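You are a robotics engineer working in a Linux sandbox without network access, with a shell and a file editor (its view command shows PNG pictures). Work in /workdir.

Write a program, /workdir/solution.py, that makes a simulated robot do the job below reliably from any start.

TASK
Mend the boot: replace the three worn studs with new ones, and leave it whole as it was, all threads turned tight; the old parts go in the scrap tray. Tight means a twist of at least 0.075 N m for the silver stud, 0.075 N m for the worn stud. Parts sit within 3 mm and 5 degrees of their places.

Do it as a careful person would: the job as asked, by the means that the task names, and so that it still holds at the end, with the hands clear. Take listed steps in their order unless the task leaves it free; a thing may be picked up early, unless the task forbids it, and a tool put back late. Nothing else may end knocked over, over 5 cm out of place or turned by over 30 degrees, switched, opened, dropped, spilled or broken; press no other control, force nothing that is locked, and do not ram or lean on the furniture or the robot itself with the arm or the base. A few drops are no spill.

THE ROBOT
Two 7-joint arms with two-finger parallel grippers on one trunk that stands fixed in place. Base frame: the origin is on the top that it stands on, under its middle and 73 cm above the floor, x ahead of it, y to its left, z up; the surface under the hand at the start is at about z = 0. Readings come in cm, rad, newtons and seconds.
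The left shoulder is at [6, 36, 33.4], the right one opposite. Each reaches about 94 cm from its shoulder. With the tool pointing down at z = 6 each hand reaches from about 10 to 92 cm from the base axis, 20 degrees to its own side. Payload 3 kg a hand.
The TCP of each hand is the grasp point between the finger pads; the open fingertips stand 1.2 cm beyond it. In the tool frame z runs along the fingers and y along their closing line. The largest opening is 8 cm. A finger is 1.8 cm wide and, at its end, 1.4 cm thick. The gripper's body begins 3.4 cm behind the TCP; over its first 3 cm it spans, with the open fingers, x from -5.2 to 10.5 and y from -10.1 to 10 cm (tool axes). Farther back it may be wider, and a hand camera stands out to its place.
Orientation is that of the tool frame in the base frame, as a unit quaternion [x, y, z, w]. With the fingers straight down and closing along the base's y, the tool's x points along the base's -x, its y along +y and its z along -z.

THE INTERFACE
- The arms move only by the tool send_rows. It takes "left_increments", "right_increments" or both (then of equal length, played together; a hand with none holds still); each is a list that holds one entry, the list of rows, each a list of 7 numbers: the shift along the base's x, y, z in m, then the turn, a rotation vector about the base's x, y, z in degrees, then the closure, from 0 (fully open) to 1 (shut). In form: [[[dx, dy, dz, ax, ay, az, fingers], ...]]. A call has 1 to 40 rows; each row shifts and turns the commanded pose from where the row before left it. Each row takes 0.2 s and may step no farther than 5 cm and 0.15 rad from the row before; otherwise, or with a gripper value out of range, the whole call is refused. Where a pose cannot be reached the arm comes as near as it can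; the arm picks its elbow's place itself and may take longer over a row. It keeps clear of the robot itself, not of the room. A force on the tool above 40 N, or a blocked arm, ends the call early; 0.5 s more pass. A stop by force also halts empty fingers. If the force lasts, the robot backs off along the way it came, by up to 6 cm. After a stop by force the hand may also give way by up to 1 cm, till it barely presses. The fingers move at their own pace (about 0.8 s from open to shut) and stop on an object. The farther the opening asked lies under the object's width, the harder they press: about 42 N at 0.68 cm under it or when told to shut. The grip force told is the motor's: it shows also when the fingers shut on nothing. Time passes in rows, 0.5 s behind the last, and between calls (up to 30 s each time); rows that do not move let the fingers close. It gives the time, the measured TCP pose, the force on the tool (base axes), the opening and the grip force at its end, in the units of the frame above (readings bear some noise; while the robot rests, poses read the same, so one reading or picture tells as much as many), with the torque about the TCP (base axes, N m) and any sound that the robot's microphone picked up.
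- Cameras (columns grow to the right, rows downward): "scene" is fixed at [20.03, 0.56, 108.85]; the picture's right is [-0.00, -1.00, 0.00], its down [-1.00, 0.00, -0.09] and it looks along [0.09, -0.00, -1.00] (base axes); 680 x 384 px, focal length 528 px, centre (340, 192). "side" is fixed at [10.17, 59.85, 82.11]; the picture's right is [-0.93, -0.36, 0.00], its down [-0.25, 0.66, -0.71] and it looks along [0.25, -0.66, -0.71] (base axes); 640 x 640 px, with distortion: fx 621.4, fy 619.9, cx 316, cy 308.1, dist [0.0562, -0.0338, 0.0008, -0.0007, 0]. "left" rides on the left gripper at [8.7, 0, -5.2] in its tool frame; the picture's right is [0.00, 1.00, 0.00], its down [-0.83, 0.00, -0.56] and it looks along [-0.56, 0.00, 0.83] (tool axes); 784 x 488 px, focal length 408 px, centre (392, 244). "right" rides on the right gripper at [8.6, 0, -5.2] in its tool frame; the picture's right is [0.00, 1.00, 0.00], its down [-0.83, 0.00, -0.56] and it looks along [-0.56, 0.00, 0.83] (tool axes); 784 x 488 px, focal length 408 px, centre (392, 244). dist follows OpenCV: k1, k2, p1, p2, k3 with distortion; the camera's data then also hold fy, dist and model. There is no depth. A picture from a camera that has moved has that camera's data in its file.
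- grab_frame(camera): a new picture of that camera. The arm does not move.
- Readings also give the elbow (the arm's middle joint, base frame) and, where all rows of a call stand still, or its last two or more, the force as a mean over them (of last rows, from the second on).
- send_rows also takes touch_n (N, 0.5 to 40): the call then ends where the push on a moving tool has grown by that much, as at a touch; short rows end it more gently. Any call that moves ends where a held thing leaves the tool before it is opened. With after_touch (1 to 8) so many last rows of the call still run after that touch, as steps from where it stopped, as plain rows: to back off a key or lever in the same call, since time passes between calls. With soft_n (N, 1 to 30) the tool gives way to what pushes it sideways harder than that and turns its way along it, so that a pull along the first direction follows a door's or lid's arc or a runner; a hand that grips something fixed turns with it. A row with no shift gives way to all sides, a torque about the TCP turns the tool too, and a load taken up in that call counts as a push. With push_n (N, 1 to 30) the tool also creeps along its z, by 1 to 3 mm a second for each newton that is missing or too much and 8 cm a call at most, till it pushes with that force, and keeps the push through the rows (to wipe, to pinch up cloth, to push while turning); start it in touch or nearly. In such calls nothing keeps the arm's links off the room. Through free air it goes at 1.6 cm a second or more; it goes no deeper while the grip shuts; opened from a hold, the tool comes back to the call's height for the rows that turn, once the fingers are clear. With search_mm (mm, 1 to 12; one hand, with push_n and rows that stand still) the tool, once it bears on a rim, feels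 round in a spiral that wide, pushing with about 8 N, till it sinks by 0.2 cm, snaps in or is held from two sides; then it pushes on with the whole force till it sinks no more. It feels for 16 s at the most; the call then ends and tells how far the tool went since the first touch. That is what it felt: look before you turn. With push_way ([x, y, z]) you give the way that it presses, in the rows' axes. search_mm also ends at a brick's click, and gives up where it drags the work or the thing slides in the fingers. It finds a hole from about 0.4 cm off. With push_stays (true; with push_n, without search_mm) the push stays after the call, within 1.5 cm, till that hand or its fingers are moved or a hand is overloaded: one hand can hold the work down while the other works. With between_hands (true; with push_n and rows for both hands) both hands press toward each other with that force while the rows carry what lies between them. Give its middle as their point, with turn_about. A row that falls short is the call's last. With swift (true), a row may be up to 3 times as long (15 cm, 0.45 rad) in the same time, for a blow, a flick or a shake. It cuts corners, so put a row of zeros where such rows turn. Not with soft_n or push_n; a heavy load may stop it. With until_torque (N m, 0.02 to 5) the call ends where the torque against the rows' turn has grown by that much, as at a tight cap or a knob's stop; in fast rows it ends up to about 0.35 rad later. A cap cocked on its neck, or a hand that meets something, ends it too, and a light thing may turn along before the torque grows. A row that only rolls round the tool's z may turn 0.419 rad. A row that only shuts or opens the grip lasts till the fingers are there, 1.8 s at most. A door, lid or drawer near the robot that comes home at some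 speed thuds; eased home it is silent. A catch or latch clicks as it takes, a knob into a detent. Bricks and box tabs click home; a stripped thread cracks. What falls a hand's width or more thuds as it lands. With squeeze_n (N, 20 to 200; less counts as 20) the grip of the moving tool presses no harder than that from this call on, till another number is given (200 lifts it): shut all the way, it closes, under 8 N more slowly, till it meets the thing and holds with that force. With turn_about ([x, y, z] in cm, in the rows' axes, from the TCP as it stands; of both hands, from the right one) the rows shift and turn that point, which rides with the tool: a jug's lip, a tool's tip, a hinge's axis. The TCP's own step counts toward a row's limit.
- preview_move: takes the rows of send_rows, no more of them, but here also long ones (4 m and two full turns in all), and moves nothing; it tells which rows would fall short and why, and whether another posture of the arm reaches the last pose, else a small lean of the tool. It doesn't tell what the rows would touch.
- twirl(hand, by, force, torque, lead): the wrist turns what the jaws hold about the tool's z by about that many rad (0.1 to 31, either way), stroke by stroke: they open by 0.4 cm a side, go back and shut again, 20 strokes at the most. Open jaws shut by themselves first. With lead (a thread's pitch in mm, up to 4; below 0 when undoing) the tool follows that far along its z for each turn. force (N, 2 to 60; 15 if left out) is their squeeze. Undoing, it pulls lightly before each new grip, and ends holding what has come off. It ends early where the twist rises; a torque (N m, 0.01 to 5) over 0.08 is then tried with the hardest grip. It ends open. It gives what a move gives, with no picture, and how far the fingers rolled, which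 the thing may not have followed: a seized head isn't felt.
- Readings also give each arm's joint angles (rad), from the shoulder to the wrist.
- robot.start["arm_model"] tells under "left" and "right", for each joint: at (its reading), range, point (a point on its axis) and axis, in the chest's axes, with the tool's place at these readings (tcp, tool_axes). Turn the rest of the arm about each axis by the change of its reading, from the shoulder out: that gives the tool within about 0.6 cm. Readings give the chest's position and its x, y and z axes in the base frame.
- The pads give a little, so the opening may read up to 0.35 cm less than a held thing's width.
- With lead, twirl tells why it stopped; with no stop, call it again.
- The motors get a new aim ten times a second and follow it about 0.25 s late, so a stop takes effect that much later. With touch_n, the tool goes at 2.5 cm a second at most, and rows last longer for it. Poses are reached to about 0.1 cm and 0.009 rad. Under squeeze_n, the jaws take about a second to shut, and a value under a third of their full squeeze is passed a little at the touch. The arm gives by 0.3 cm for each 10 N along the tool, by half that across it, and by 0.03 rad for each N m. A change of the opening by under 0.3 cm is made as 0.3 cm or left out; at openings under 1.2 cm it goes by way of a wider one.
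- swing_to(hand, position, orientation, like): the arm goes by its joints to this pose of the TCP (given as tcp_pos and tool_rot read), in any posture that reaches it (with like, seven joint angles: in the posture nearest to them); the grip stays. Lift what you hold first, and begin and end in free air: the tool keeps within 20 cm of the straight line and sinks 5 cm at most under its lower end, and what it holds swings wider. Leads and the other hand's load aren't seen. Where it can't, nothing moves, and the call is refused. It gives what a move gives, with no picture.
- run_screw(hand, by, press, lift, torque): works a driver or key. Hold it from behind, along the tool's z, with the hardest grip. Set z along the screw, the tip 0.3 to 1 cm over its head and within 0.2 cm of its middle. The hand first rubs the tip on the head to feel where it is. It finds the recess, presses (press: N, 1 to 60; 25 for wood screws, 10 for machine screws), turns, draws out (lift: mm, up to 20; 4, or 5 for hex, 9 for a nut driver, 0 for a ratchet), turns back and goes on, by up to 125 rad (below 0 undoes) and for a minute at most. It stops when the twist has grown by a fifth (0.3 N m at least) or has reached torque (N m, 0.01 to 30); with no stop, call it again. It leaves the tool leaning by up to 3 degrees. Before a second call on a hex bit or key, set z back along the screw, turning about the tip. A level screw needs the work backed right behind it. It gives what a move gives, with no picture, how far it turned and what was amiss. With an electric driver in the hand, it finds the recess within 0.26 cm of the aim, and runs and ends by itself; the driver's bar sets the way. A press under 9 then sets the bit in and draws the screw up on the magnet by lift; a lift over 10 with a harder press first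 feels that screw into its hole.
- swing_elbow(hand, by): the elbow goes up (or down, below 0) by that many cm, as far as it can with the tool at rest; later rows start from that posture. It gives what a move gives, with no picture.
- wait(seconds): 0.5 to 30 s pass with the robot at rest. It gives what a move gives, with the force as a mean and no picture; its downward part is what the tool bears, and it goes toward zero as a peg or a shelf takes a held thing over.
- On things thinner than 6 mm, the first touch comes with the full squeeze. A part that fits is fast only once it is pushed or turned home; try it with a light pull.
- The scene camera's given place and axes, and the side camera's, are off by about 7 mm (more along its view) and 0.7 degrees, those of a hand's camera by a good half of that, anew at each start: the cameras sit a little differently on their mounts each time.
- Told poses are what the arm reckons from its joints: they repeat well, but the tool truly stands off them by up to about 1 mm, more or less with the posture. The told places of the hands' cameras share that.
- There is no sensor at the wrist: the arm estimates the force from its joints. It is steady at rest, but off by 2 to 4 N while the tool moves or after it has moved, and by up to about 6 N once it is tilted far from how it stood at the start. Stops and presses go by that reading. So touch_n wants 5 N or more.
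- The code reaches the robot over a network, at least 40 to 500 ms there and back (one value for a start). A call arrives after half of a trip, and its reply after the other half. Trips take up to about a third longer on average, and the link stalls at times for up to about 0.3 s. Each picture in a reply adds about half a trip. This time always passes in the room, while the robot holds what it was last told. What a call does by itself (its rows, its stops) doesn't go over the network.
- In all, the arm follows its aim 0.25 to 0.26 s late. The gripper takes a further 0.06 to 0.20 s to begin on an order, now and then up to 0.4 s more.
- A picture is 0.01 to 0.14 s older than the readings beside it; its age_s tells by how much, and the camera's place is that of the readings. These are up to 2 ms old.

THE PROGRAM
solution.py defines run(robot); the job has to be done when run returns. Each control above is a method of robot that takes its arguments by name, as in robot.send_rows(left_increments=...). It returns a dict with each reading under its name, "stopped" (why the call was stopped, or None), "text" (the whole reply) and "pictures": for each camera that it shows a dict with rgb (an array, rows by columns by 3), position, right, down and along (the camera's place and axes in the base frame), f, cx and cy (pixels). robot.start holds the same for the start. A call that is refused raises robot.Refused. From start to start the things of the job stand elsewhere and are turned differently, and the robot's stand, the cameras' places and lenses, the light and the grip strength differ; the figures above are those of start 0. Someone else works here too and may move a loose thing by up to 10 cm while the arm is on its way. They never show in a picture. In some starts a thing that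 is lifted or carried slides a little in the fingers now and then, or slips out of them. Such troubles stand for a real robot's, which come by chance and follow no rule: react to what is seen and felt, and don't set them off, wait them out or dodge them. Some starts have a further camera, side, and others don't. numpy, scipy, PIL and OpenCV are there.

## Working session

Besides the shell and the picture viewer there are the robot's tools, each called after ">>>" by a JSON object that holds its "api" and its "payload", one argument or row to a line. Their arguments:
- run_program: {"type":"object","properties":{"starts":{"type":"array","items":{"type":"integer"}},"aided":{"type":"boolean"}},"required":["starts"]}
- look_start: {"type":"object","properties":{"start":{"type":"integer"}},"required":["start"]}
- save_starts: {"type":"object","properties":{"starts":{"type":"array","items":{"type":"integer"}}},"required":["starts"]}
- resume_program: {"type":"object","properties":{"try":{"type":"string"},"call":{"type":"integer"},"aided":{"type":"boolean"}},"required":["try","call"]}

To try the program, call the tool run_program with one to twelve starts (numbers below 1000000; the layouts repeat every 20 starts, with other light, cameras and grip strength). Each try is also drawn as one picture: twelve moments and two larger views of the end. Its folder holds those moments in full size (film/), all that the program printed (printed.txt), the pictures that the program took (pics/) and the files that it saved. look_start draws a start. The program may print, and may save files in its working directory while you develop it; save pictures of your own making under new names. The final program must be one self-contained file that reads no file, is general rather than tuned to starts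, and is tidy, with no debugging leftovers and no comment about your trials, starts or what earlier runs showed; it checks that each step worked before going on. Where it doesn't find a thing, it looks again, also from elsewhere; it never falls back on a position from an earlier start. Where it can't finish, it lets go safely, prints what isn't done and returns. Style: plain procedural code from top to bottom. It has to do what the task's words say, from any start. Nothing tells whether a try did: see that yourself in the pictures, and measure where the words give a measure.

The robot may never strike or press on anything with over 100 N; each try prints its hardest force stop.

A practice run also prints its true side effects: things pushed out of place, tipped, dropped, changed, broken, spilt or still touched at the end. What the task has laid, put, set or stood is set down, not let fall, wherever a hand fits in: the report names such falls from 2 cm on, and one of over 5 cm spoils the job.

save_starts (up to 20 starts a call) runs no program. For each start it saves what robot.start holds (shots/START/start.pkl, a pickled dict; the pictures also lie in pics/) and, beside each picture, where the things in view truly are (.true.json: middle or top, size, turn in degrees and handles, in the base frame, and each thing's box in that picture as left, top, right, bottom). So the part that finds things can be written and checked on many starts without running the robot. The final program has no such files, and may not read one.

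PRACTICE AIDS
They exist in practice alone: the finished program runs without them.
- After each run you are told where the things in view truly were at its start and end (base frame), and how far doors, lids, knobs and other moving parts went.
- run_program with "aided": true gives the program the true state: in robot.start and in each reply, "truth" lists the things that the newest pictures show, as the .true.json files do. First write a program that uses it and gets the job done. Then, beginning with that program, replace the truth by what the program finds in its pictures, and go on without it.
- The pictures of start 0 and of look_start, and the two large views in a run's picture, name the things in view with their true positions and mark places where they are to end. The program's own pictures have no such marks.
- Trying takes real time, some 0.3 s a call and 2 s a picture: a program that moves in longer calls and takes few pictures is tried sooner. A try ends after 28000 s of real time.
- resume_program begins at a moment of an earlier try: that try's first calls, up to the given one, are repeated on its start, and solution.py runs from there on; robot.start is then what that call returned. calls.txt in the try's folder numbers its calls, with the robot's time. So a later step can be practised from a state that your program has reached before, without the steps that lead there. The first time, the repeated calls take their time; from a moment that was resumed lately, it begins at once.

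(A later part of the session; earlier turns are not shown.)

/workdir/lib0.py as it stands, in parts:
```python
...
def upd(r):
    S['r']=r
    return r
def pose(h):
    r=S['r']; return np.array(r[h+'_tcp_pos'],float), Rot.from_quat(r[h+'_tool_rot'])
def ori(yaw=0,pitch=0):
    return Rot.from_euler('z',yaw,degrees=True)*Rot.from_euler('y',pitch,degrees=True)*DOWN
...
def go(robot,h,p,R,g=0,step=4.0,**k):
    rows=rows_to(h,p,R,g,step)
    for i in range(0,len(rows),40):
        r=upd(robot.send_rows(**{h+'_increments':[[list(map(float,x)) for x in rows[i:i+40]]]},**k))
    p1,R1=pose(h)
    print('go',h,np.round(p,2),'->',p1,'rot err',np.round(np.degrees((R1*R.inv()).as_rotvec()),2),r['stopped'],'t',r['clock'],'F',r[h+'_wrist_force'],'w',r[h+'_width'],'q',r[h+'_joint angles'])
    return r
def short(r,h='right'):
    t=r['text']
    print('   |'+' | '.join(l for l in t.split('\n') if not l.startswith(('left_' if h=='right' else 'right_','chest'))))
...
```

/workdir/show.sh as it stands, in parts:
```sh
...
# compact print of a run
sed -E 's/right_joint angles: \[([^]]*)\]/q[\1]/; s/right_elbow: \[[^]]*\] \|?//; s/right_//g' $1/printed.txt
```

View /workdir/tmp/a.png

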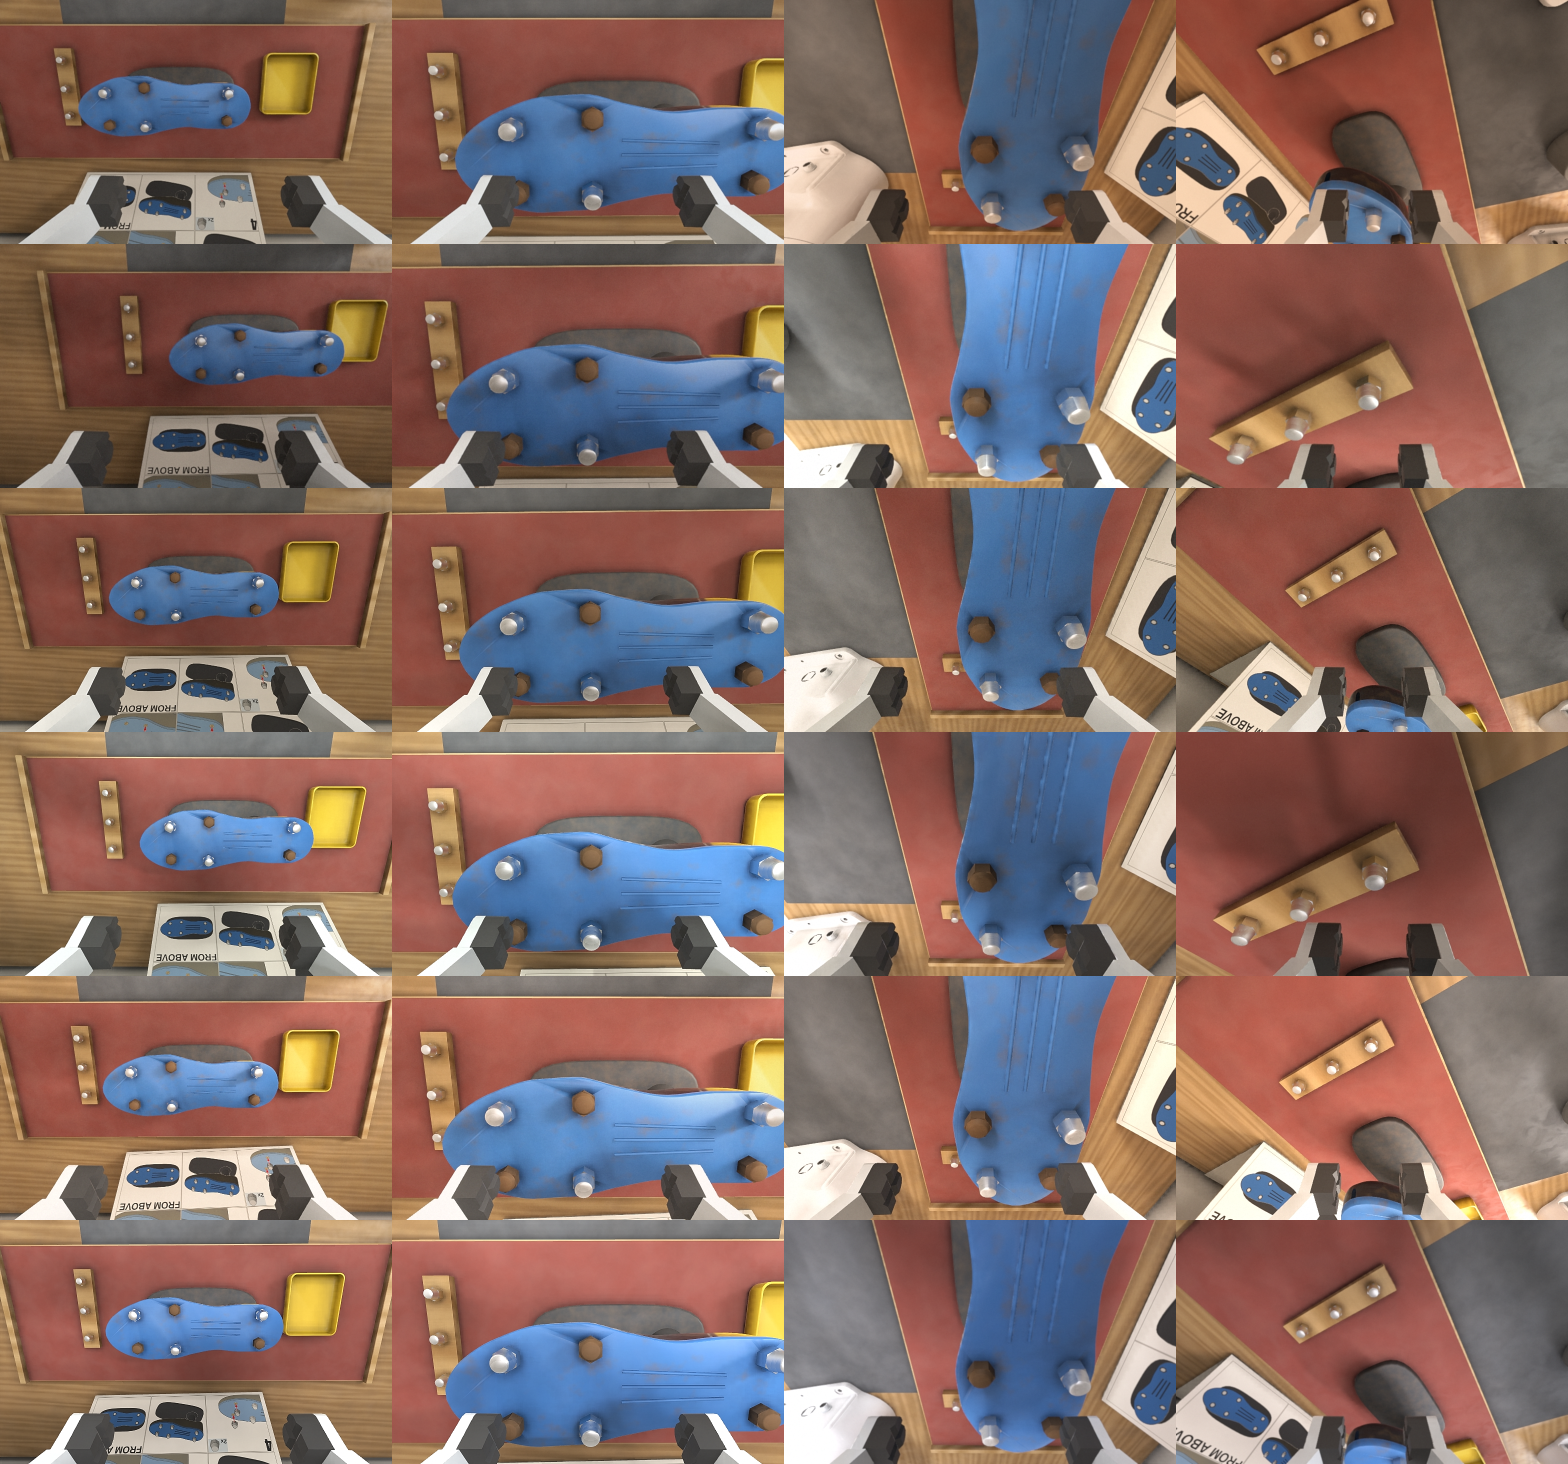

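```bash
cd /workdir; cat > vis0.py <<'EOF'
import numpy as np, cv2, json, pickle
from scipy.spatial.transform import Rotation as Rot
from scipy.ndimage import map_coordinates
from scipy.optimize import minimize, least_squares
np.set_printoptions(suppress=True,precision=3,linewidth=200)
def loadpic(path):
    c=json.load(open(path+'.json')); c={k:(np.array(v) if isinstance(v,list) else v) for k,v in c.items()}
    c['rgb']=cv2.imread(path+'.png')[:,:,::-1].copy(); return c
def camera(pic,m=np.zeros(6)):
    A=np.array([pic['right'],pic['down'],pic['along']]).T
    return pic['position']+A@m[:3], A@Rot.from_rotvec(m[3:]).as_matrix()
def project(pic,X,m=np.zeros(6)):
    c,A=camera(pic,m); v=(np.asarray(X)-c)@A
    return v[...,:2]/v[...,2:]*pic['f']+[pic['cx'],pic['cy']]
def grads(pic):
    if 'g' not in pic:
        L=cv2.GaussianBlur(np.log(pic['rgb'].astype(np.float32)+20),(0,0),1.0)
        pic['g']=(cv2.Sobel(L,cv2.CV_32F,1,0)/8,cv2.Sobel(L,cv2.CV_32F,0,1)/8)
    return pic['g']
def circle(r,z,n=24,a0=0):
    a=a0+np.arange(n)*2*np.pi/n; return np.c_[r*np.cos(a),r*np.sin(a),np.full(n,z)]
def edges(pic,X,R,hexh,prof,m=np.zeros(6),hr=0.924):
    c,_=camera(pic,m)
    lo,hi=circle(hr,0,6)@R.T+X,circle(hr,hexh,6)@R.T+X
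    pts=np.vstack([lo,hi]+[circle(r,z)@R.T+X for r,z in prof])
    hull=cv2.convexHull(project(pic,pts,m).astype(np.float32))[:,0].astype(float)
    seg=list(zip(hull,np.roll(hull,1,0)))
    l,h=project(pic,lo,m),project(pic,hi,m)
    front=[(c-(lo[i]+lo[i-1])/2)@((lo[i]+lo[i-1])/2-X)>0 for i in range(6)]
    for i in range(6):
        if front[i]:
            seg.append((h[i],h[i-1]))
            if front[(i+1)%6]: seg.append((l[i],h[i]))
    P,N,W=[],[],[]
    for a,b in seg:
        L=np.linalg.norm(b-a)
        if L<1e-3: continue
        n=int(np.ceil(L/2)); t=(np.arange(n)+.5)/n
        P.append(a+t[:,None]*(b-a)); N.append(np.tile([(b-a)[1]/L,-(b-a)[0]/L],(n,1))); W.append(np.full(n,L/n))
    return np.vstack(P),np.vstack(N),np.concatenate(W)
def score(pic,P,N,W,g0=0.08):
    gx,gy=grads(pic); mx,my=P[None,:,0].astype(np.float32),P[None,:,1].astype(np.float32)
    a=cv2.remap(gx,mx,my,cv2.INTER_LINEAR)[0]; b=cv2.remap(gy,mx,my,cv2.INTER_LINEAR)[0]
    g=np.linalg.norm(a*N[:,:1]+b*N[:,1:],axis=1)
    return (W*g/(g+g0)).sum()/W.sum()
def overlay(pic,P,k=5,half=55):
    c=P.mean(0).round().astype(int); im=cv2.copyMakeBorder(pic['rgb'][:,:,::-1],99,99,99,99,0)
    im=cv2.resize(im[c[1]-half+99:c[1]+half+99,c[0]-half+99:c[0]+half+99],None,fx=k,fy=k,interpolation=cv2.INTER_CUBIC)
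    for p in (P-c+half+.5)*k-.5: cv2.circle(im,tuple(np.round(p).astype(int)),1,(0,255,0),-1)
    return im
EOF
python3 - <<'EOF'
from vis0 import *
p10=loadpic('runs/002_start0/pics/010_right'); p20=loadpic('runs/002_start0/pics/020_right'); p12=loadpic('runs/003_start0/pics/012_right');p13=loadpic('runs/002_start0/pics/013_right');p15=loadpic('runs/002_start0/pics/015_right')
sets={'new':([(p10,[32.3,-9.1,16.7]),(p10,[37.5,-3.3,16.7]),(p20,[27,-24,2.4]),(p20,[33,-24,2.4]),(p12,[32.35,9.3,16.7])],[.7,.63,1.65,.5,1.8]),
 'worn':([(p10,[31.6,-3.3,16.7]),(p10,[37.4,-9.1,16.7]),(p13,[37.4,-9.1,16.7]),(p15,[37.4,-9.1,16.7])],[.7,.72,1.05,.6,1.2])}
ims=[]
for name,(obs,d) in sets.items():
    d=np.array(d); offs=[np.zeros(3) for o in obs]
    def E(i,d,o):
        pic,X=obs[i]; c,_=camera(pic); X=np.array(X); P,N,W=edges(pic,X+(X-c)/np.linalg.norm(X-c)*o[2]*.1,np.eye(3),d[0],[(d[1],d[2]),(d[3],d[4])]); return pic,P+o[:2],N,W
    for i in range(len(obs)):
        pic,P,N,W=E(i,d,offs[i])
        offs[i]=np.array(max(((x,y,0.) for x in range(-20,21) for y in range(-20,21)),key=lambda o:score(pic,P+o[:2],N,W)))
    for it in range(4):
        for i in range(len(obs)):
            offs[i]=minimize(lambda o:-score(*E(i,d,o)),offs[i],method='Nelder-Mead',options=dict(initial_simplex=np.vstack([offs[i],offs[i]+np.eye(3)]))).x
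        d=minimize(lambda d:-sum(score(*E(i,d,offs[i])) for i in range(len(obs))),d,method='Nelder-Mead').x
    print(name,d,offs,[round(score(*E(i,d,offs[i])),2) for i in range(len(obs))])
    ims+= [overlay(obs[i][0],E(i,d,offs[i])[1],k=3,half=72) for i in range(len(obs))]
cv2.imwrite('tmp/a.png',np.vstack([np.hstack(ims[i:i+3]) for i in (0,3,6)]))
EOF
```

```text
new [0.767 0.608 1.683 0.521 1.776] [array([ 8.353, -1.433, -0.216]), array([7.624, 0.718, 1.264]), array([ 7.707, -2.033, -0.451]), array([ 5.059, -0.634, -0.001]), array([ 9.43 ,  0.85 , -0.358])] [np.float64(0.62), np.float64(0.57), np.float64(0.62), np.float64(0.53), np.float64(0.65)]
worn [0.805 0.679 1.006 0.615 1.121] [array([11.927, -1.463,  0.741]), array([ 5.957, -0.333,  2.289]), array([3.896, 0.173, 2.96 ]), array([ 5.261, -1.436,  3.119])] [np.float64(0.72), np.float64(0.71), np.float64(0.69), np.float64(0.63)]
```

View /workdir/tmp/a.png

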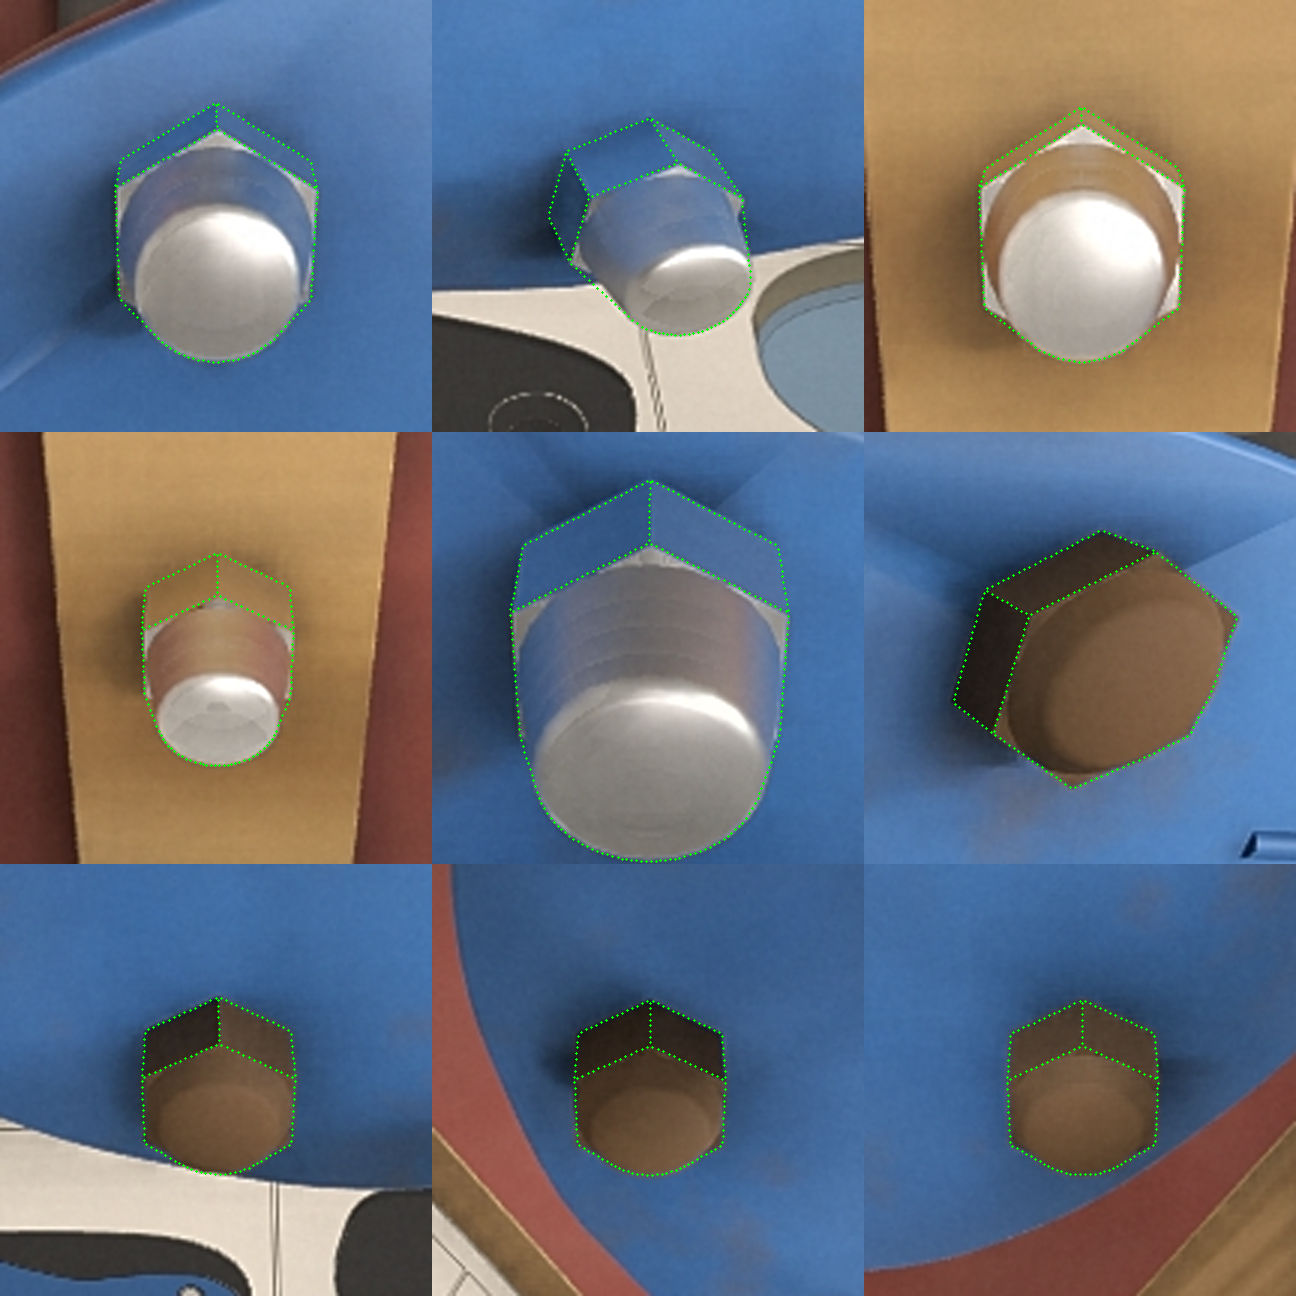

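```bash
cd /workdir; cat lib0.py > solution.py; cat >> solution.py <<'EOF'
def near(r,p):
    return [ (t['name'][0],t['centre'],t['yaw'],t['tilt']) for t in r.get('truth',[]) if 'stud' in t['name'] and np.linalg.norm(np.array(t['centre'])-p)<3]
def rows(robot,h,rw,**k):
    r=upd(robot.send_rows(**{h+'_increments':[rw]},**k)); short(r,h); return r
def run(robot):
    upd(robot.start)
    go(robot,'left',[55,38,52],ori())
    go(robot,'right',[35,-5,40],ori(0,20))
    T=robot.grab_frame(camera='right')['truth']
    new=sorted([np.array(t['centre']) for t in T if t['name']=='silver stud' and t['centre'][2]<8],key=lambda c:c[0])
    old=sorted([np.array(t['centre']) for t in T if t['name']=='silver stud' and t['centre'][2]>8],key=lambda c:c[1])
    g=1-2.6/8
    go(robot,'right',[55,-38,52],ori())
    go(robot,'left',[35,-5,30],ori(-60),g)
    n=new[0]
    go(robot,'left',[n[0],n[1],24],ori(-60),g)
    r=upd(robot.swing_elbow(hand='left',by=20)); short(r,'left')
    go(robot,'left',n+[0,0,1.5],ori(-60),g)
    rows(robot,'left',[[0,0,-0.002,0,0,0,g]]*8,touch_n=5)
    robot.grab_frame(camera='scene');robot.grab_frame(camera='left')
    go(robot,'left',[n[0],n[1],24],ori(-60),g)
    w=old[1]
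    go(robot,'left',[w[0],w[1],24],ori(-120),g)
    go(robot,'left',[w[0],w[1],19],ori(-120),g)
    rows(robot,'left',[[0,0,-0.002,0,0,0,g]]*8,touch_n=5)
    rows(robot,'left',[[0,0,0.002,0,0,0,g]])
    for tq in (0.06,0.09,0.12,0.16,0.22,0.3,0.45,0.7):
        r=upd(robot.twirl(hand='left',by=1.5,force=25,lead=1.0,torque=tq)); print(tq); short(r,'left'); print(near(r,pose('left')[0]))
        if 'crack' in r['text']: break
EOF
```

```text
(no output)
```

>>> {"api": "run_program", "payload": {
  "starts": [11,10,7],
  "aided": true
}}

```text
start 11: the program ran to its end; ended at 170 s after 24 calls; force stops 0; side effects: none; picture: runs/008_start11/film.png
truly, at the start (base frame, cm): silver stud middle [32.4, -0.7, 17.3], turned -90.0 degrees; silver stud middle [27.0, -34.0, 3.0], turned -90.0 degrees; silver stud middle [33.0, -34.0, 3.0], turned -90.0 degrees; silver stud middle [37.5, -13.3, 17.3], turned -90.0 degrees; silver stud middle [32.3, -19.1, 17.3], turned -90.0 degrees; silver stud middle [39.0, -34.0, 3.0], turned -90.0 degrees; worn stud middle [36.7, -0.7, 17.0], turned -90.0 degrees; worn stud middle [31.6, -13.3, 17.0], turned -90.0 degrees; worn stud middle [37.4, -19.1, 17.0], turned -90.0 degrees; scrap tray top [32.0, 14.5, 1.6], turned -90.0 degrees; mounted football boot middle [34.5, -10.4, 9.0], turned -90.0 degrees; football boot leaflet middle [64.1, -12.4, 13.3], turned -90.0 degrees; scrap tray middle [32.0, 14.5, 2.5], turned -90.0 degrees; red work board middle [35.0, -10.5, 1.2], turned -90.0 degrees
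truly, at the end (base frame, cm): silver stud middle [32.4, -0.7, 17.3], turned -90.0 degrees; silver stud middle [27.0, -34.0, 3.0], turned -90.0 degrees; silver stud middle [33.0, -34.0, 3.0], turned -90.0 degrees; silver stud middle [37.5, -13.3, 17.3], turned -90.0 degrees; silver stud middle [32.3, -19.1, 17.3], turned -90.0 degrees; silver stud middle [39.0, -34.0, 3.0], turned -90.0 degrees; worn stud middle [36.7, -0.7, 17.0], turned -90.0 degrees; worn stud middle [31.6, -13.3, 17.0], turned -90.0 degrees; worn stud middle [37.4, -19.1, 17.0], turned -90.0 degrees; scrap tray top [32.0, 14.5, 1.6], turned -90.0 degrees; mounted football boot middle [34.5, -10.4, 9.0], turned -90.0 degrees; red work board middle [35.0, -10.5, 1.2], turned -90.0 degrees; football boot leaflet middle [64.1, -12.4, 13.3], turned -90.0 degrees; scrap tray middle [32.0, 14.5, 2.5], turned -90.0 degrees
strokes: 2 | stopped: the twist at the wrist rose to the torque asked for
[('s', [37.5, -13.3, 17.3], -90.0, 0)]
0.16
   |clock: 86.6 | left_tcp_pos: [37.46, -13.32, 18.15] | left_tool_rot: [0.999, -0.032, 0.001, 0.0] | left_wrist_force: [0.3, -1.7, -0.4] | left_mean force: [0.19, -1.71, -0.34] | left_wrist_torque: [0.25, -0.16, 0.16] | left_width: 2.49 | left_finger_force: 0.0 | left_joint angles: [-0.059, 0.668, 1.15, 2.032, -0.766, 0.958, -1.707] | left_elbow: [28.59, 29.81, 56.09] | fingers rolled: 1.065 | strokes: 3 | stopped: the twist at the wrist rose to the torque asked for
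[('s', [37.5, -13.3, 17.3], -90.0, 0)]
0.22
   |clock: 117.2 | left_tcp_pos: [37.44, -13.29, 18.11] | left_tool_rot: [0.855, -0.519, 0.002, 0.001] | left_wrist_force: [0.7, 0.1, -1.4] | left_mean force: [0.7, -0.05, -1.05] | left_wrist_torque: [0.03, 0.03, -0.03] | left_width: 2.43 | left_finger_force: 0.1 | left_joint angles: [-0.127, 0.792, 1.255, 2.019, -0.902, 1.038, -2.658] | left_elbow: [31.12, 31.3, 53.81] | fingers rolled: 1.03 | strokes: 5 | stopped: the twist at the wrist rose to the torque asked for
[('s', [37.5, -13.3, 17.3], -90.0, 0)]
0.3
   |clock: 132.2 | left_tcp_pos: [37.54, -13.24, 18.19] | left_tool_rot: [0.715, -0.7, 0.002, -0.001] | left_wrist_force: [2.1, -1.3, -1.6] | left_mean force: [1.94, -1.41, -1.71] | left_wrist_torque: [0.19, 0.17, 0.02] | left_width: 2.46 | left_finger_force: 0.0 | left_joint angles: [-0.136, 0.806, 1.267, 2.019, -0.922, 1.052, -3.107] | left_elbow: [31.28, 31.5, 53.48] | fingers rolled: 1.501 | strokes: 2
[('s', [37.5, -13.3, 17.3], -90.0, 0)]
0.45
   |clock: 155.0 | left_tcp_pos: [37.5, -13.3, 18.27] | left_tool_rot: [0.89, -0.457, 0.006, 0.001] | left_wrist_force: [0.8, -1.4, -1.5] | left_mean force: [0.75, -1.4, -1.42] | left_wrist_torque: [0.17, 0.03, -0.15] | left_width: 2.67 | left_finger_force: 0.1 | left_joint angles: [-0.08, 0.686, 1.176, 2.039, -0.799, 0.96, -2.571] | left_elbow: [29.02, 30.2, 55.79] | fingers rolled: 1.501 | strokes: 2
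[('s', [37.5, -13.3, 17.3], -90.0, 0)]
0.7
   |clock: 170.0 | left_tcp_pos: [37.49, -13.28, 18.31] | left_tool_rot: [0.763, -0.646, 0.007, 0.0] | left_wrist_force: [0.5, -0.3, -0.5] | left_mean force: [0.59, -0.32, -0.46] | left_wrist_torque: [0.05, -0.04, -0.08] | left_width: 2.43 | left_finger_force: 0.2 | left_joint angles: [-0.11, 0.735, 1.22, 2.033, -0.853, 0.993, -2.997] | left_elbow: [30.0, 30.89, 54.99] | fingers rolled: 1.501 | strokes: 2
[('s', [37.5, -13.3, 17.3], -90.0, 0)]

start 10: the program ran to its end; ended at 149 s after 24 calls; force stops 0; side effects: none; picture: runs/008_start10/film.png
truly, at the start (base frame, cm): silver stud middle [32.4, 14.3, 17.3], turned -90.0 degrees; silver stud middle [27.0, -19.0, 3.0], turned -90.0 degrees; silver stud middle [33.0, -19.0, 3.0], turned -90.0 degrees; silver stud middle [37.5, 1.7, 17.3], turned -90.0 degrees; silver stud middle [32.3, -4.1, 17.3], turned -90.0 degrees; silver stud middle [39.0, -19.0, 3.0], turned -90.0 degrees; worn stud middle [36.7, 14.3, 17.0], turned -90.0 degrees; worn stud middle [31.6, 1.7, 17.0], turned -90.0 degrees; worn stud middle [37.4, -4.1, 17.0], turned -90.0 degrees; scrap tray top [32.0, 29.5, 1.6], turned -90.0 degrees; football boot leaflet middle [62.5, 4.8, 13.3], turned -89.0 degrees; mounted football boot middle [34.5, 4.6, 9.0], turned -90.0 degrees; scrap tray middle [32.0, 29.5, 2.5], turned -90.0 degrees; red work board middle [35.0, 4.5, 1.2], turned -90.0 degrees
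truly, at the end (base frame, cm): silver stud middle [32.4, 14.3, 17.3], turned -90.0 degrees; silver stud middle [27.0, -19.0, 3.0], turned -90.0 degrees; silver stud middle [33.0, -19.0, 3.0], turned -90.0 degrees; silver stud middle [37.5, 1.7, 17.3], turned -90.0 degrees; silver stud middle [32.3, -4.1, 17.3], turned -90.0 degrees; silver stud middle [39.0, -19.0, 3.0], turned -90.0 degrees; worn stud middle [36.7, 14.3, 17.0], turned -90.0 degrees; worn stud middle [31.6, 1.7, 17.0], turned -90.0 degrees; worn stud middle [37.4, -4.1, 17.0], turned -90.0 degrees; scrap tray top [32.0, 29.5, 1.6], turned -90.0 degrees; mounted football boot middle [34.5, 4.5, 9.0], turned -90.0 degrees; red work board middle [35.0, 4.5, 1.2], turned -90.0 degrees; football boot leaflet middle [62.5, 4.8, 13.3], turned -89.0 degrees; scrap tray middle [32.0, 29.5, 2.5], turned -90.0 degrees
0.007, 0.634, -1.292] | left_elbow: [11.82, 29.8, 65.01] | fingers rolled: 0.017 | strokes: 2 | stopped: the twist at the wrist rose to the torque asked for
[('s', [37.5, 1.7, 17.3], -90.0, 0)]
0.16
   |clock: 81.2 | left_tcp_pos: [37.48, 1.59, 18.21] | left_tool_rot: [0.877, 0.48, 0.001, 0.001] | left_wrist_force: [-1.0, 0.8, 0.6] | left_mean force: [-1.03, 0.93, 0.79] | left_wrist_torque: [-0.05, 0.14, -0.12] | left_width: 2.46 | left_finger_force: 0.0 | left_joint angles: [0.396, 0.005, 0.433, 2.503, -0.003, 0.632, -1.307] | left_elbow: [11.71, 29.81, 65.01] | fingers rolled: 0.017 | strokes: 2 | stopped: the twist at the wrist rose to the torque asked for
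[('s', [37.5, 1.7, 17.3], -90.0, 0)]
0.22
   |clock: 90.2 | left_tcp_pos: [37.44, 1.66, 18.21] | left_tool_rot: [0.969, -0.247, 0.001, 0.001] | left_wrist_force: [-0.5, -0.7, -1.9] | left_mean force: [-0.5, -0.7, -1.82] | left_wrist_torque: [0.12, 0.07, -0.1] | left_width: 2.46 | left_finger_force: 0.1 | left_joint angles: [0.391, 0.003, 0.438, 2.505, -0.002, 0.632, -2.81] | left_elbow: [11.71, 29.91, 65.01] | fingers rolled: 1.501 | strokes: 2
[('s', [37.5, 1.7, 17.3], -90.0, 0)]
0.3
   |clock: 112.8 | left_tcp_pos: [37.49, 1.62, 18.21] | left_tool_rot: [0.998, -0.063, 0.001, 0.001] | left_wrist_force: [0.5, -0.3, -0.6] | left_mean force: [0.82, -0.26, -0.79] | left_wrist_torque: [0.09, 0.06, -0.03] | left_width: 2.7 | left_finger_force: 0.1 | left_joint angles: [0.393, 0.005, 0.436, 2.503, -0.003, 0.632, -2.436] | left_elbow: [11.71, 29.91, 65.01] | fingers rolled: 1.501 | strokes: 2
[('s', [37.5, 1.7, 17.3], -90.0, 0)]
0.45
   |clock: 127.1 | left_tcp_pos: [37.49, 1.63, 18.21] | left_tool_rot: [0.958, -0.286, 0.001, 0.001] | left_wrist_force: [-0.4, 1.0, -0.8] | left_mean force: [-0.34, 1.12, -0.84] | left_wrist_torque: [-0.02, 0.24, -0.1] | left_width: 2.46 | left_finger_force: 0.1 | left_joint angles: [0.393, 0.005, 0.435, 2.505, -0.002, 0.628, -2.89] | left_elbow: [11.71, 29.91, 65.01] | fingers rolled: 1.501 | strokes: 2
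[('s', [37.5, 1.7, 17.3], -90.0, 0)]
0.7
   |clock: 148.9 | left_tcp_pos: [37.51, 1.62, 18.21] | left_tool_rot: [1.0, 0.005, 0.001, 0.001] | left_wrist_force: [0.3, -0.8, -0.2] | left_mean force: [0.11, -0.65, -0.09] | left_wrist_torque: [0.1, 0.14, -0.08] | left_width: 2.66 | left_finger_force: 0.1 | left_joint angles: [0.396, 0.005, 0.433, 2.503, -0.003, 0.632, -2.3] | left_elbow: [11.71, 29.91, 65.01] | fingers rolled: 1.501 | strokes: 2
[('s', [37.5, 1.7, 17.3], -90.0, 0)]

start 7: the program ran to its end; ended at 136 s after 24 calls; force stops 0; side effects: none; picture: runs/008_start7/film.png
truly, at the start (base frame, cm): silver stud middle [32.3, 4.3, 17.3], turned -90.0 degrees; silver stud middle [27.0, -29.0, 3.0], turned -90.0 degrees; silver stud middle [33.0, -29.0, 3.0], turned -90.0 degrees; silver stud middle [37.5, -8.3, 17.3], turned -90.0 degrees; silver stud middle [32.3, -14.1, 17.3], turned -90.0 degrees; worn stud middle [36.6, 4.3, 17.0], turned -90.0 degrees; worn stud middle [31.6, -8.3, 17.0], turned -90.0 degrees; worn stud middle [37.4, -14.1, 17.0], turned -90.0 degrees; scrap tray top [32.0, 19.5, 1.6], turned -90.0 degrees; football boot leaflet middle [62.8, -2.4, 13.3], turned -89.0 degrees; mounted football boot middle [34.5, -5.4, 9.0], turned -90.0 degrees
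truly, at the end (base frame, cm): silver stud middle [32.4, 4.3, 17.3], turned -90.0 degrees; silver stud middle [27.0, -29.0, 3.0], turned -90.0 degrees; silver stud middle [33.0, -29.0, 3.0], turned -90.0 degrees; silver stud middle [37.5, -8.3, 17.3], turned -90.0 degrees; silver stud middle [32.3, -14.1, 17.3], turned -90.0 degrees; silver stud middle [39.0, -29.0, 3.0], turned -90.0 degrees; worn stud middle [36.7, 4.3, 17.0], turned -90.0 degrees; worn stud middle [31.6, -8.3, 17.0], turned -90.0 degrees; scrap tray top [32.0, 19.5, 1.6], turned -90.0 degrees; mounted football boot middle [34.5, -5.4, 9.0], turned -90.0 degrees; red work board middle [35.0, -5.5, 1.2], turned -90.0 degrees; football boot leaflet middle [62.8, -2.4, 13.3], turned -89.0 degrees; scrap tray middle [32.0, 19.5, 2.5], turned -90.0 degrees
86, 0.707, -1.131] | left_elbow: [15.7, 25.31, 62.71] | fingers rolled: 0.035 | strokes: 2 | stopped: the twist at the wrist rose to the torque asked for
[('s', [37.5, -8.3, 17.3], -90.0, 0)]
0.16
   |clock: 74.8 | left_tcp_pos: [37.49, -8.29, 18.18] | left_tool_rot: [0.878, 0.479, 0.0, 0.001] | left_wrist_force: [0.3, 0.0, -0.5] | left_mean force: [0.26, -0.1, -0.51] | left_wrist_torque: [-0.13, 0.03, 0.13] | left_width: 2.48 | left_finger_force: 0.0 | left_joint angles: [0.681, 0.206, 0.272, 2.236, -0.086, 0.707, -1.129] | left_elbow: [15.7, 25.31, 62.71] | fingers rolled: 0.0 | strokes: 2 | stopped: the twist at the wrist rose to the torque asked for
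[('s', [37.5, -8.3, 17.3], -90.0, 0)]
0.22
   |clock: 84.0 | left_tcp_pos: [37.49, -8.19, 18.14] | left_tool_rot: [0.969, -0.249, 0.002, 0.001] | left_wrist_force: [0.1, 1.0, 0.4] | left_mean force: [0.04, 0.49, 0.48] | left_wrist_torque: [-0.19, 0.0, -0.01] | left_width: 2.46 | left_finger_force: 0.0 | left_joint angles: [0.377, 0.234, 0.576, 2.239, -0.199, 0.709, -2.552] | left_elbow: [17.4, 26.59, 62.5] | fingers rolled: 1.501 | strokes: 2
[('s', [37.5, -8.3, 17.3], -90.0, 0)]
0.3
   |clock: 99.8 | left_tcp_pos: [37.48, -8.23, 18.11] | left_tool_rot: [0.803, -0.596, 0.001, 0.0] | left_wrist_force: [-0.7, 0.4, 0.6] | left_mean force: [-0.83, 0.19, 0.7] | left_wrist_torque: [-0.08, -0.12, 0.04] | left_width: 2.69 | left_finger_force: 0.0 | left_joint angles: [0.133, 0.293, 0.824, 2.231, -0.321, 0.733, -3.243] | left_elbow: [19.61, 28.1, 62.0] | fingers rolled: 1.501 | strokes: 2
[('s', [37.5, -8.3, 17.3], -90.0, 0)]
0.45
   |clock: 113.9 | left_tcp_pos: [37.51, -8.24, 18.12] | left_tool_rot: [-0.649, 0.76, -0.002, -0.001] | left_wrist_force: [-0.3, 0.7, 0.9] | left_mean force: [-0.13, 0.74, 0.8] | left_wrist_torque: [-0.11, 0.03, 0.04] | left_width: 2.65 | left_finger_force: 0.0 | left_joint angles: [-0.099, 0.407, 1.065, 2.217, -0.513, 0.784, -3.562] | left_elbow: [22.78, 30.41, 60.82] | fingers rolled: 1.501 | strokes: 2
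[('s', [37.5, -8.3, 17.3], -90.0, 0)]
0.7
   |clock: 135.7 | left_tcp_pos: [37.53, -8.24, 18.15] | left_tool_rot: [0.844, -0.537, 0.004, 0.002] | left_wrist_force: [-0.4, 0.3, -0.2] | left_mean force: [-0.61, 0.63, -0.12] | left_wrist_torque: [-0.16, -0.04, -0.14] | left_width: 2.69 | left_finger_force: 0.0 | left_joint angles: [-0.019, 0.354, 0.977, 2.227, -0.433, 0.75, -3.021] | left_elbow: [21.39, 29.39, 61.5] | fingers rolled: 1.501 | strokes: 2
[('s', [37.5, -8.3, 17.3], -90.0, 0)]
```

```bash
cd /workdir; sed -i 's/s\/right_\/\/g/s\/left_joint angles: \\[([^]]*)\\]\/q[\\1]\/; s\/(right|left)_\/\/g/' show.sh; cat show.sh; for s in 11 7; do ./show.sh runs/008_start$s | sed -E 's/\| wrist_force[^|]*//; s/\| mean force[^|]*//; s/\| tool_rot[^|]*//;s/\| wrist_torque[^|]*//' | cut -c1-300 | sed -n 5,22p; done; python3 -c "
import cv2,glob,numpy as np
ims=[cv2.imread(sorted(glob.glob(f'runs/008_start{s}/pics/*_scene.png'))[-1]) for s in (7,11,10)]
ims.append(cv2.resize(cv2.imread(sorted(glob.glob('runs/008_start7/pics/*_left.png'))[-1]),(680,384)))
cv2.imwrite('tmp/a.png',np.vstack([np.hstack(ims[:2]),np.hstack(ims[2:])]))"
```

```text
#!/bin/bash
# compact print of a run
sed -E 's/right_joint angles: \[([^]]*)\]/q[\1]/; s/right_elbow: \[[^]]*\] \|?//; s/left_joint angles: \[([^]]*)\]/q[\1]/; s/(right|left)_//g' $1/printed.txt
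go left [ 27. -34.  24.] -> [ 27.04 -34.04  23.9 ] rot err [ 0.26 -0.02 -0.26] None t 17.0 F [0.5, -0.6, -0.5] w 2.64 q [1.037, 0.695, 0.339, 1.326, -0.236, 1.162, 0.347]
   |clock: 18.2 | tcp_pos: [27.03, -34.01, 23.88] | width: 2.64 | finger_force: 0.1 | q[1.035, 0.691, 0.339, 1.333, -0.234, 1.155, 0.346] | elbow: [17.0, 12.11, 52.8] | left hand out of reach, approached as far as the arm can: row 1
go left [ 27.  -34.    4.5] -> [ 27.   -34.06   4.5 ] rot err [ 0.1  -0.06  0.25] None t 21.0 F [1.2, -1.6, -0.5] w 2.64 q [0.831, 1.084, 0.63, 1.326, -0.695, 0.956, 0.567]
   |clock: 23.2 | tcp_pos: [27.01, -34.02, 3.68] | width: 2.64 | finger_force: 0.1 | q[0.834, 1.096, 0.621, 1.323, -0.696, 0.942, 0.567] | elbow: [23.4, 9.68, 41.88] | left joints allow a turn about the tool's z of: [4.363, -0.873] | stopped in row 7 (left hand): the force on the tool changed by as 
go left [ 27. -34.  24.] -> [ 26.93 -34.09  23.99] rot err [ 0.1  -0.06  0.25] None t 27.5 F [0.7, -0.5, -0.5] w 2.64 q [0.768, 0.813, 0.761, 1.307, -0.56, 1.237, 0.51]
go left [ 37.5 -13.3  24. ] -> [ 37.51 -13.24  23.96] rot err [-0.21  0.14 -0.67] None t 30.1 F [0.8, -0.5, -1.6] w 2.64 q [-0.058, 0.468, 1.143, 2.021, -0.513, 0.977, -0.759]
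go left [ 37.5 -13.3  19. ] -> [ 37.48 -13.39  18.96] rot err [0.14 0.21 0.51] None t 31.4 F [1.2, -0.6, -0.1] w 2.64 q [0.033, 0.543, 1.035, 2.04, -0.599, 0.901, -0.686]
   |clock: 33.9 | tcp_pos: [37.53, -13.38, 17.93] | width: 2.64 | finger_force: 0.0 | q[0.049, 0.559, 1.012, 2.042, -0.616, 0.883, -0.675] | elbow: [26.09, 27.99, 57.9] | left joints allow a turn about the tool's z of: [3.142, -2.967] | stopped in row 8 (left hand): the force on the tool changed by 
   |clock: 35.0 | tcp_pos: [37.52, -13.4, 18.18] | width: 2.64 | finger_force: 0.0 | q[0.045, 0.555, 1.016, 2.042, -0.613, 0.887, -0.677] | elbow: [25.99, 28.12, 58.01] | left joints allow a turn about the tool's z of: [3.142, -2.967]
0.06
   |clock: 47.3 | tcp_pos: [37.44, -13.37, 18.15] | width: 2.46 | finger_force: 0.1 | q[0.049, 0.552, 1.014, 2.044, -0.607, 0.885, -0.684] | elbow: [25.91, 27.98, 58.02] | fingers rolled: 0.0 | strokes: 2 | stopped: the twist at the wrist rose to the torque asked for
[('s', [37.5, -13.3, 17.3], -90.0, 0)]
0.09
   |clock: 59.1 | tcp_pos: [37.44, -13.35, 18.15] | width: 2.46 | finger_force: 0.1 | q[0.051, 0.548, 1.011, 2.046, -0.606, 0.881, -0.705] | elbow: [25.78, 27.99, 58.11] | fingers rolled: 0.035 | strokes: 2 | stopped: the twist at the wrist rose to the torque asked for
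[('s', [37.5, -13.3, 17.3], -90.0, 0)]
0.12
   |clock: 71.2 | tcp_pos: [37.44, -13.35, 18.15] | width: 2.49 | finger_force: 0.1 | q[0.051, 0.545, 1.009, 2.047, -0.604, 0.878, -0.73] | elbow: [25.78, 27.99, 58.11] | fingers rolled: 0.017 | strokes: 2 | stopped: the twist at the wrist rose to the torque asked for
[('s', [37.5, -13.3, 17.3], -90.0, 0)]
go left [ 27. -29.  24.] -> [ 27.05 -29.02  23.99] rot err [ 0.1  -0.06  0.1 ] None t 14.6 F [0.3, 0.8, -0.2] w 2.55 q [0.862, 0.55, 0.48, 1.6, -0.283, 1.063, 0.377]
   |clock: 15.8 | tcp_pos: [27.08, -28.98, 24.03] | width: 2.55 | finger_force: 0.1 | q[1.122, 0.503, 0.161, 1.609, -0.086, 1.038, 0.262] | elbow: [14.49, 15.3, 57.2] | left hand out of reach, approached as far as the arm can: row 1
go left [ 27.  -29.    4.5] -> [ 27.01 -29.     4.47] rot err [0.06 0.1  0.1 ] None t 17.5 F [0.1, 1.3, 1.2] w 2.55 q [1.138, 0.813, 0.136, 1.634, -0.148, 0.707, 0.298]
   |clock: 19.4 | tcp_pos: [26.95, -29.0, 3.7] | width: 2.55 | finger_force: 0.1 | q[1.14, 0.829, 0.133, 1.63, -0.152, 0.695, 0.302] | elbow: [17.0, 9.39, 48.69] | left joints allow a turn about the tool's z of: [4.363, -2.094] | stopped in row 7 (left hand): the force on the tool changed by as much
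go left [ 27. -29.  24.] -> [ 27.01 -28.98  24.06] rot err [ 0.1  -0.06 -0.16] None t 21.8 F [-0.6, 0.2, 0.1] w 2.55 q [1.101, 0.503, 0.188, 1.611, -0.108, 1.037, 0.272]
go left [37.5 -8.3 24. ] -> [37.53 -8.31 23.86] rot err [-0.51 -0.03 -0.16] None t 24.0 F [0.3, 0.0, 0.1] w 2.55 q [0.703, 0.103, 0.25, 2.204, -0.03, 0.831, -1.126]
go left [37.5 -8.3 19. ] -> [37.47 -8.34 19.03] rot err [0.1  0.06 0.  ] None t 25.0 F [-0.6, 1.0, 0.9] w 2.55 q [0.709, 0.192, 0.248, 2.229, -0.07, 0.731, -1.093]
   |clock: 27.1 | tcp_pos: [37.5, -8.37, 17.96] | width: 2.55 | finger_force: 0.1 | q[0.709, 0.211, 0.246, 2.232, -0.079, 0.707, -1.086] | elbow: [15.7, 25.12, 62.58] | left joints allow a turn about the tool's z of: [2.618, -3.316] | stopped in row 7 (left hand): the force on the tool changed by as
   |clock: 27.9 | tcp_pos: [37.51, -8.35, 18.19] | width: 2.55 | finger_force: 0.1 | q[0.707, 0.208, 0.246, 2.232, -0.077, 0.71, -1.087] | elbow: [15.6, 25.1, 62.7] | left joints allow a turn about the tool's z of: [2.618, -3.316]
0.06
   |clock: 40.0 | tcp_pos: [37.46, -8.35, 18.19] | width: 2.46 | finger_force: 0.0 | q[0.703, 0.206, 0.253, 2.234, -0.087, 0.709, -1.096] | elbow: [15.62, 25.2, 62.7] | fingers rolled: 0.035 | strokes: 2 | stopped: the twist at the wrist rose to the torque asked for
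[('s', [37.5, -8.3, 17.3], -90.0, 0)]
0.09
   |clock: 52.0 | tcp_pos: [37.48, -8.32, 18.19] | width: 2.46 | finger_force: 0.0 | q[0.696, 0.206, 0.258, 2.236, -0.087, 0.707, -1.107] | elbow: [15.62, 25.2, 62.7] | fingers rolled: 0.017 | strokes: 2 | stopped: the twist at the wrist rose to the torque asked for
[('s', [37.5, -8.3, 17.3], -90.0, 0)]
0.12
   |clock: 63.4 | tcp_pos: [37.49, -8.29, 18.18] | width: 2.48 | finger_force: 0.0 | q[0.688, 0.206, 0.267, 2.236, -0.086, 0.707, -1.131] | elbow: [15.7, 25.31, 62.71] | fingers rolled: 0.035 | strokes: 2 | stopped: the twist at the wrist rose to the torque asked for
[('s', [37.5, -8.3, 17.3], -90.0, 0)]
```

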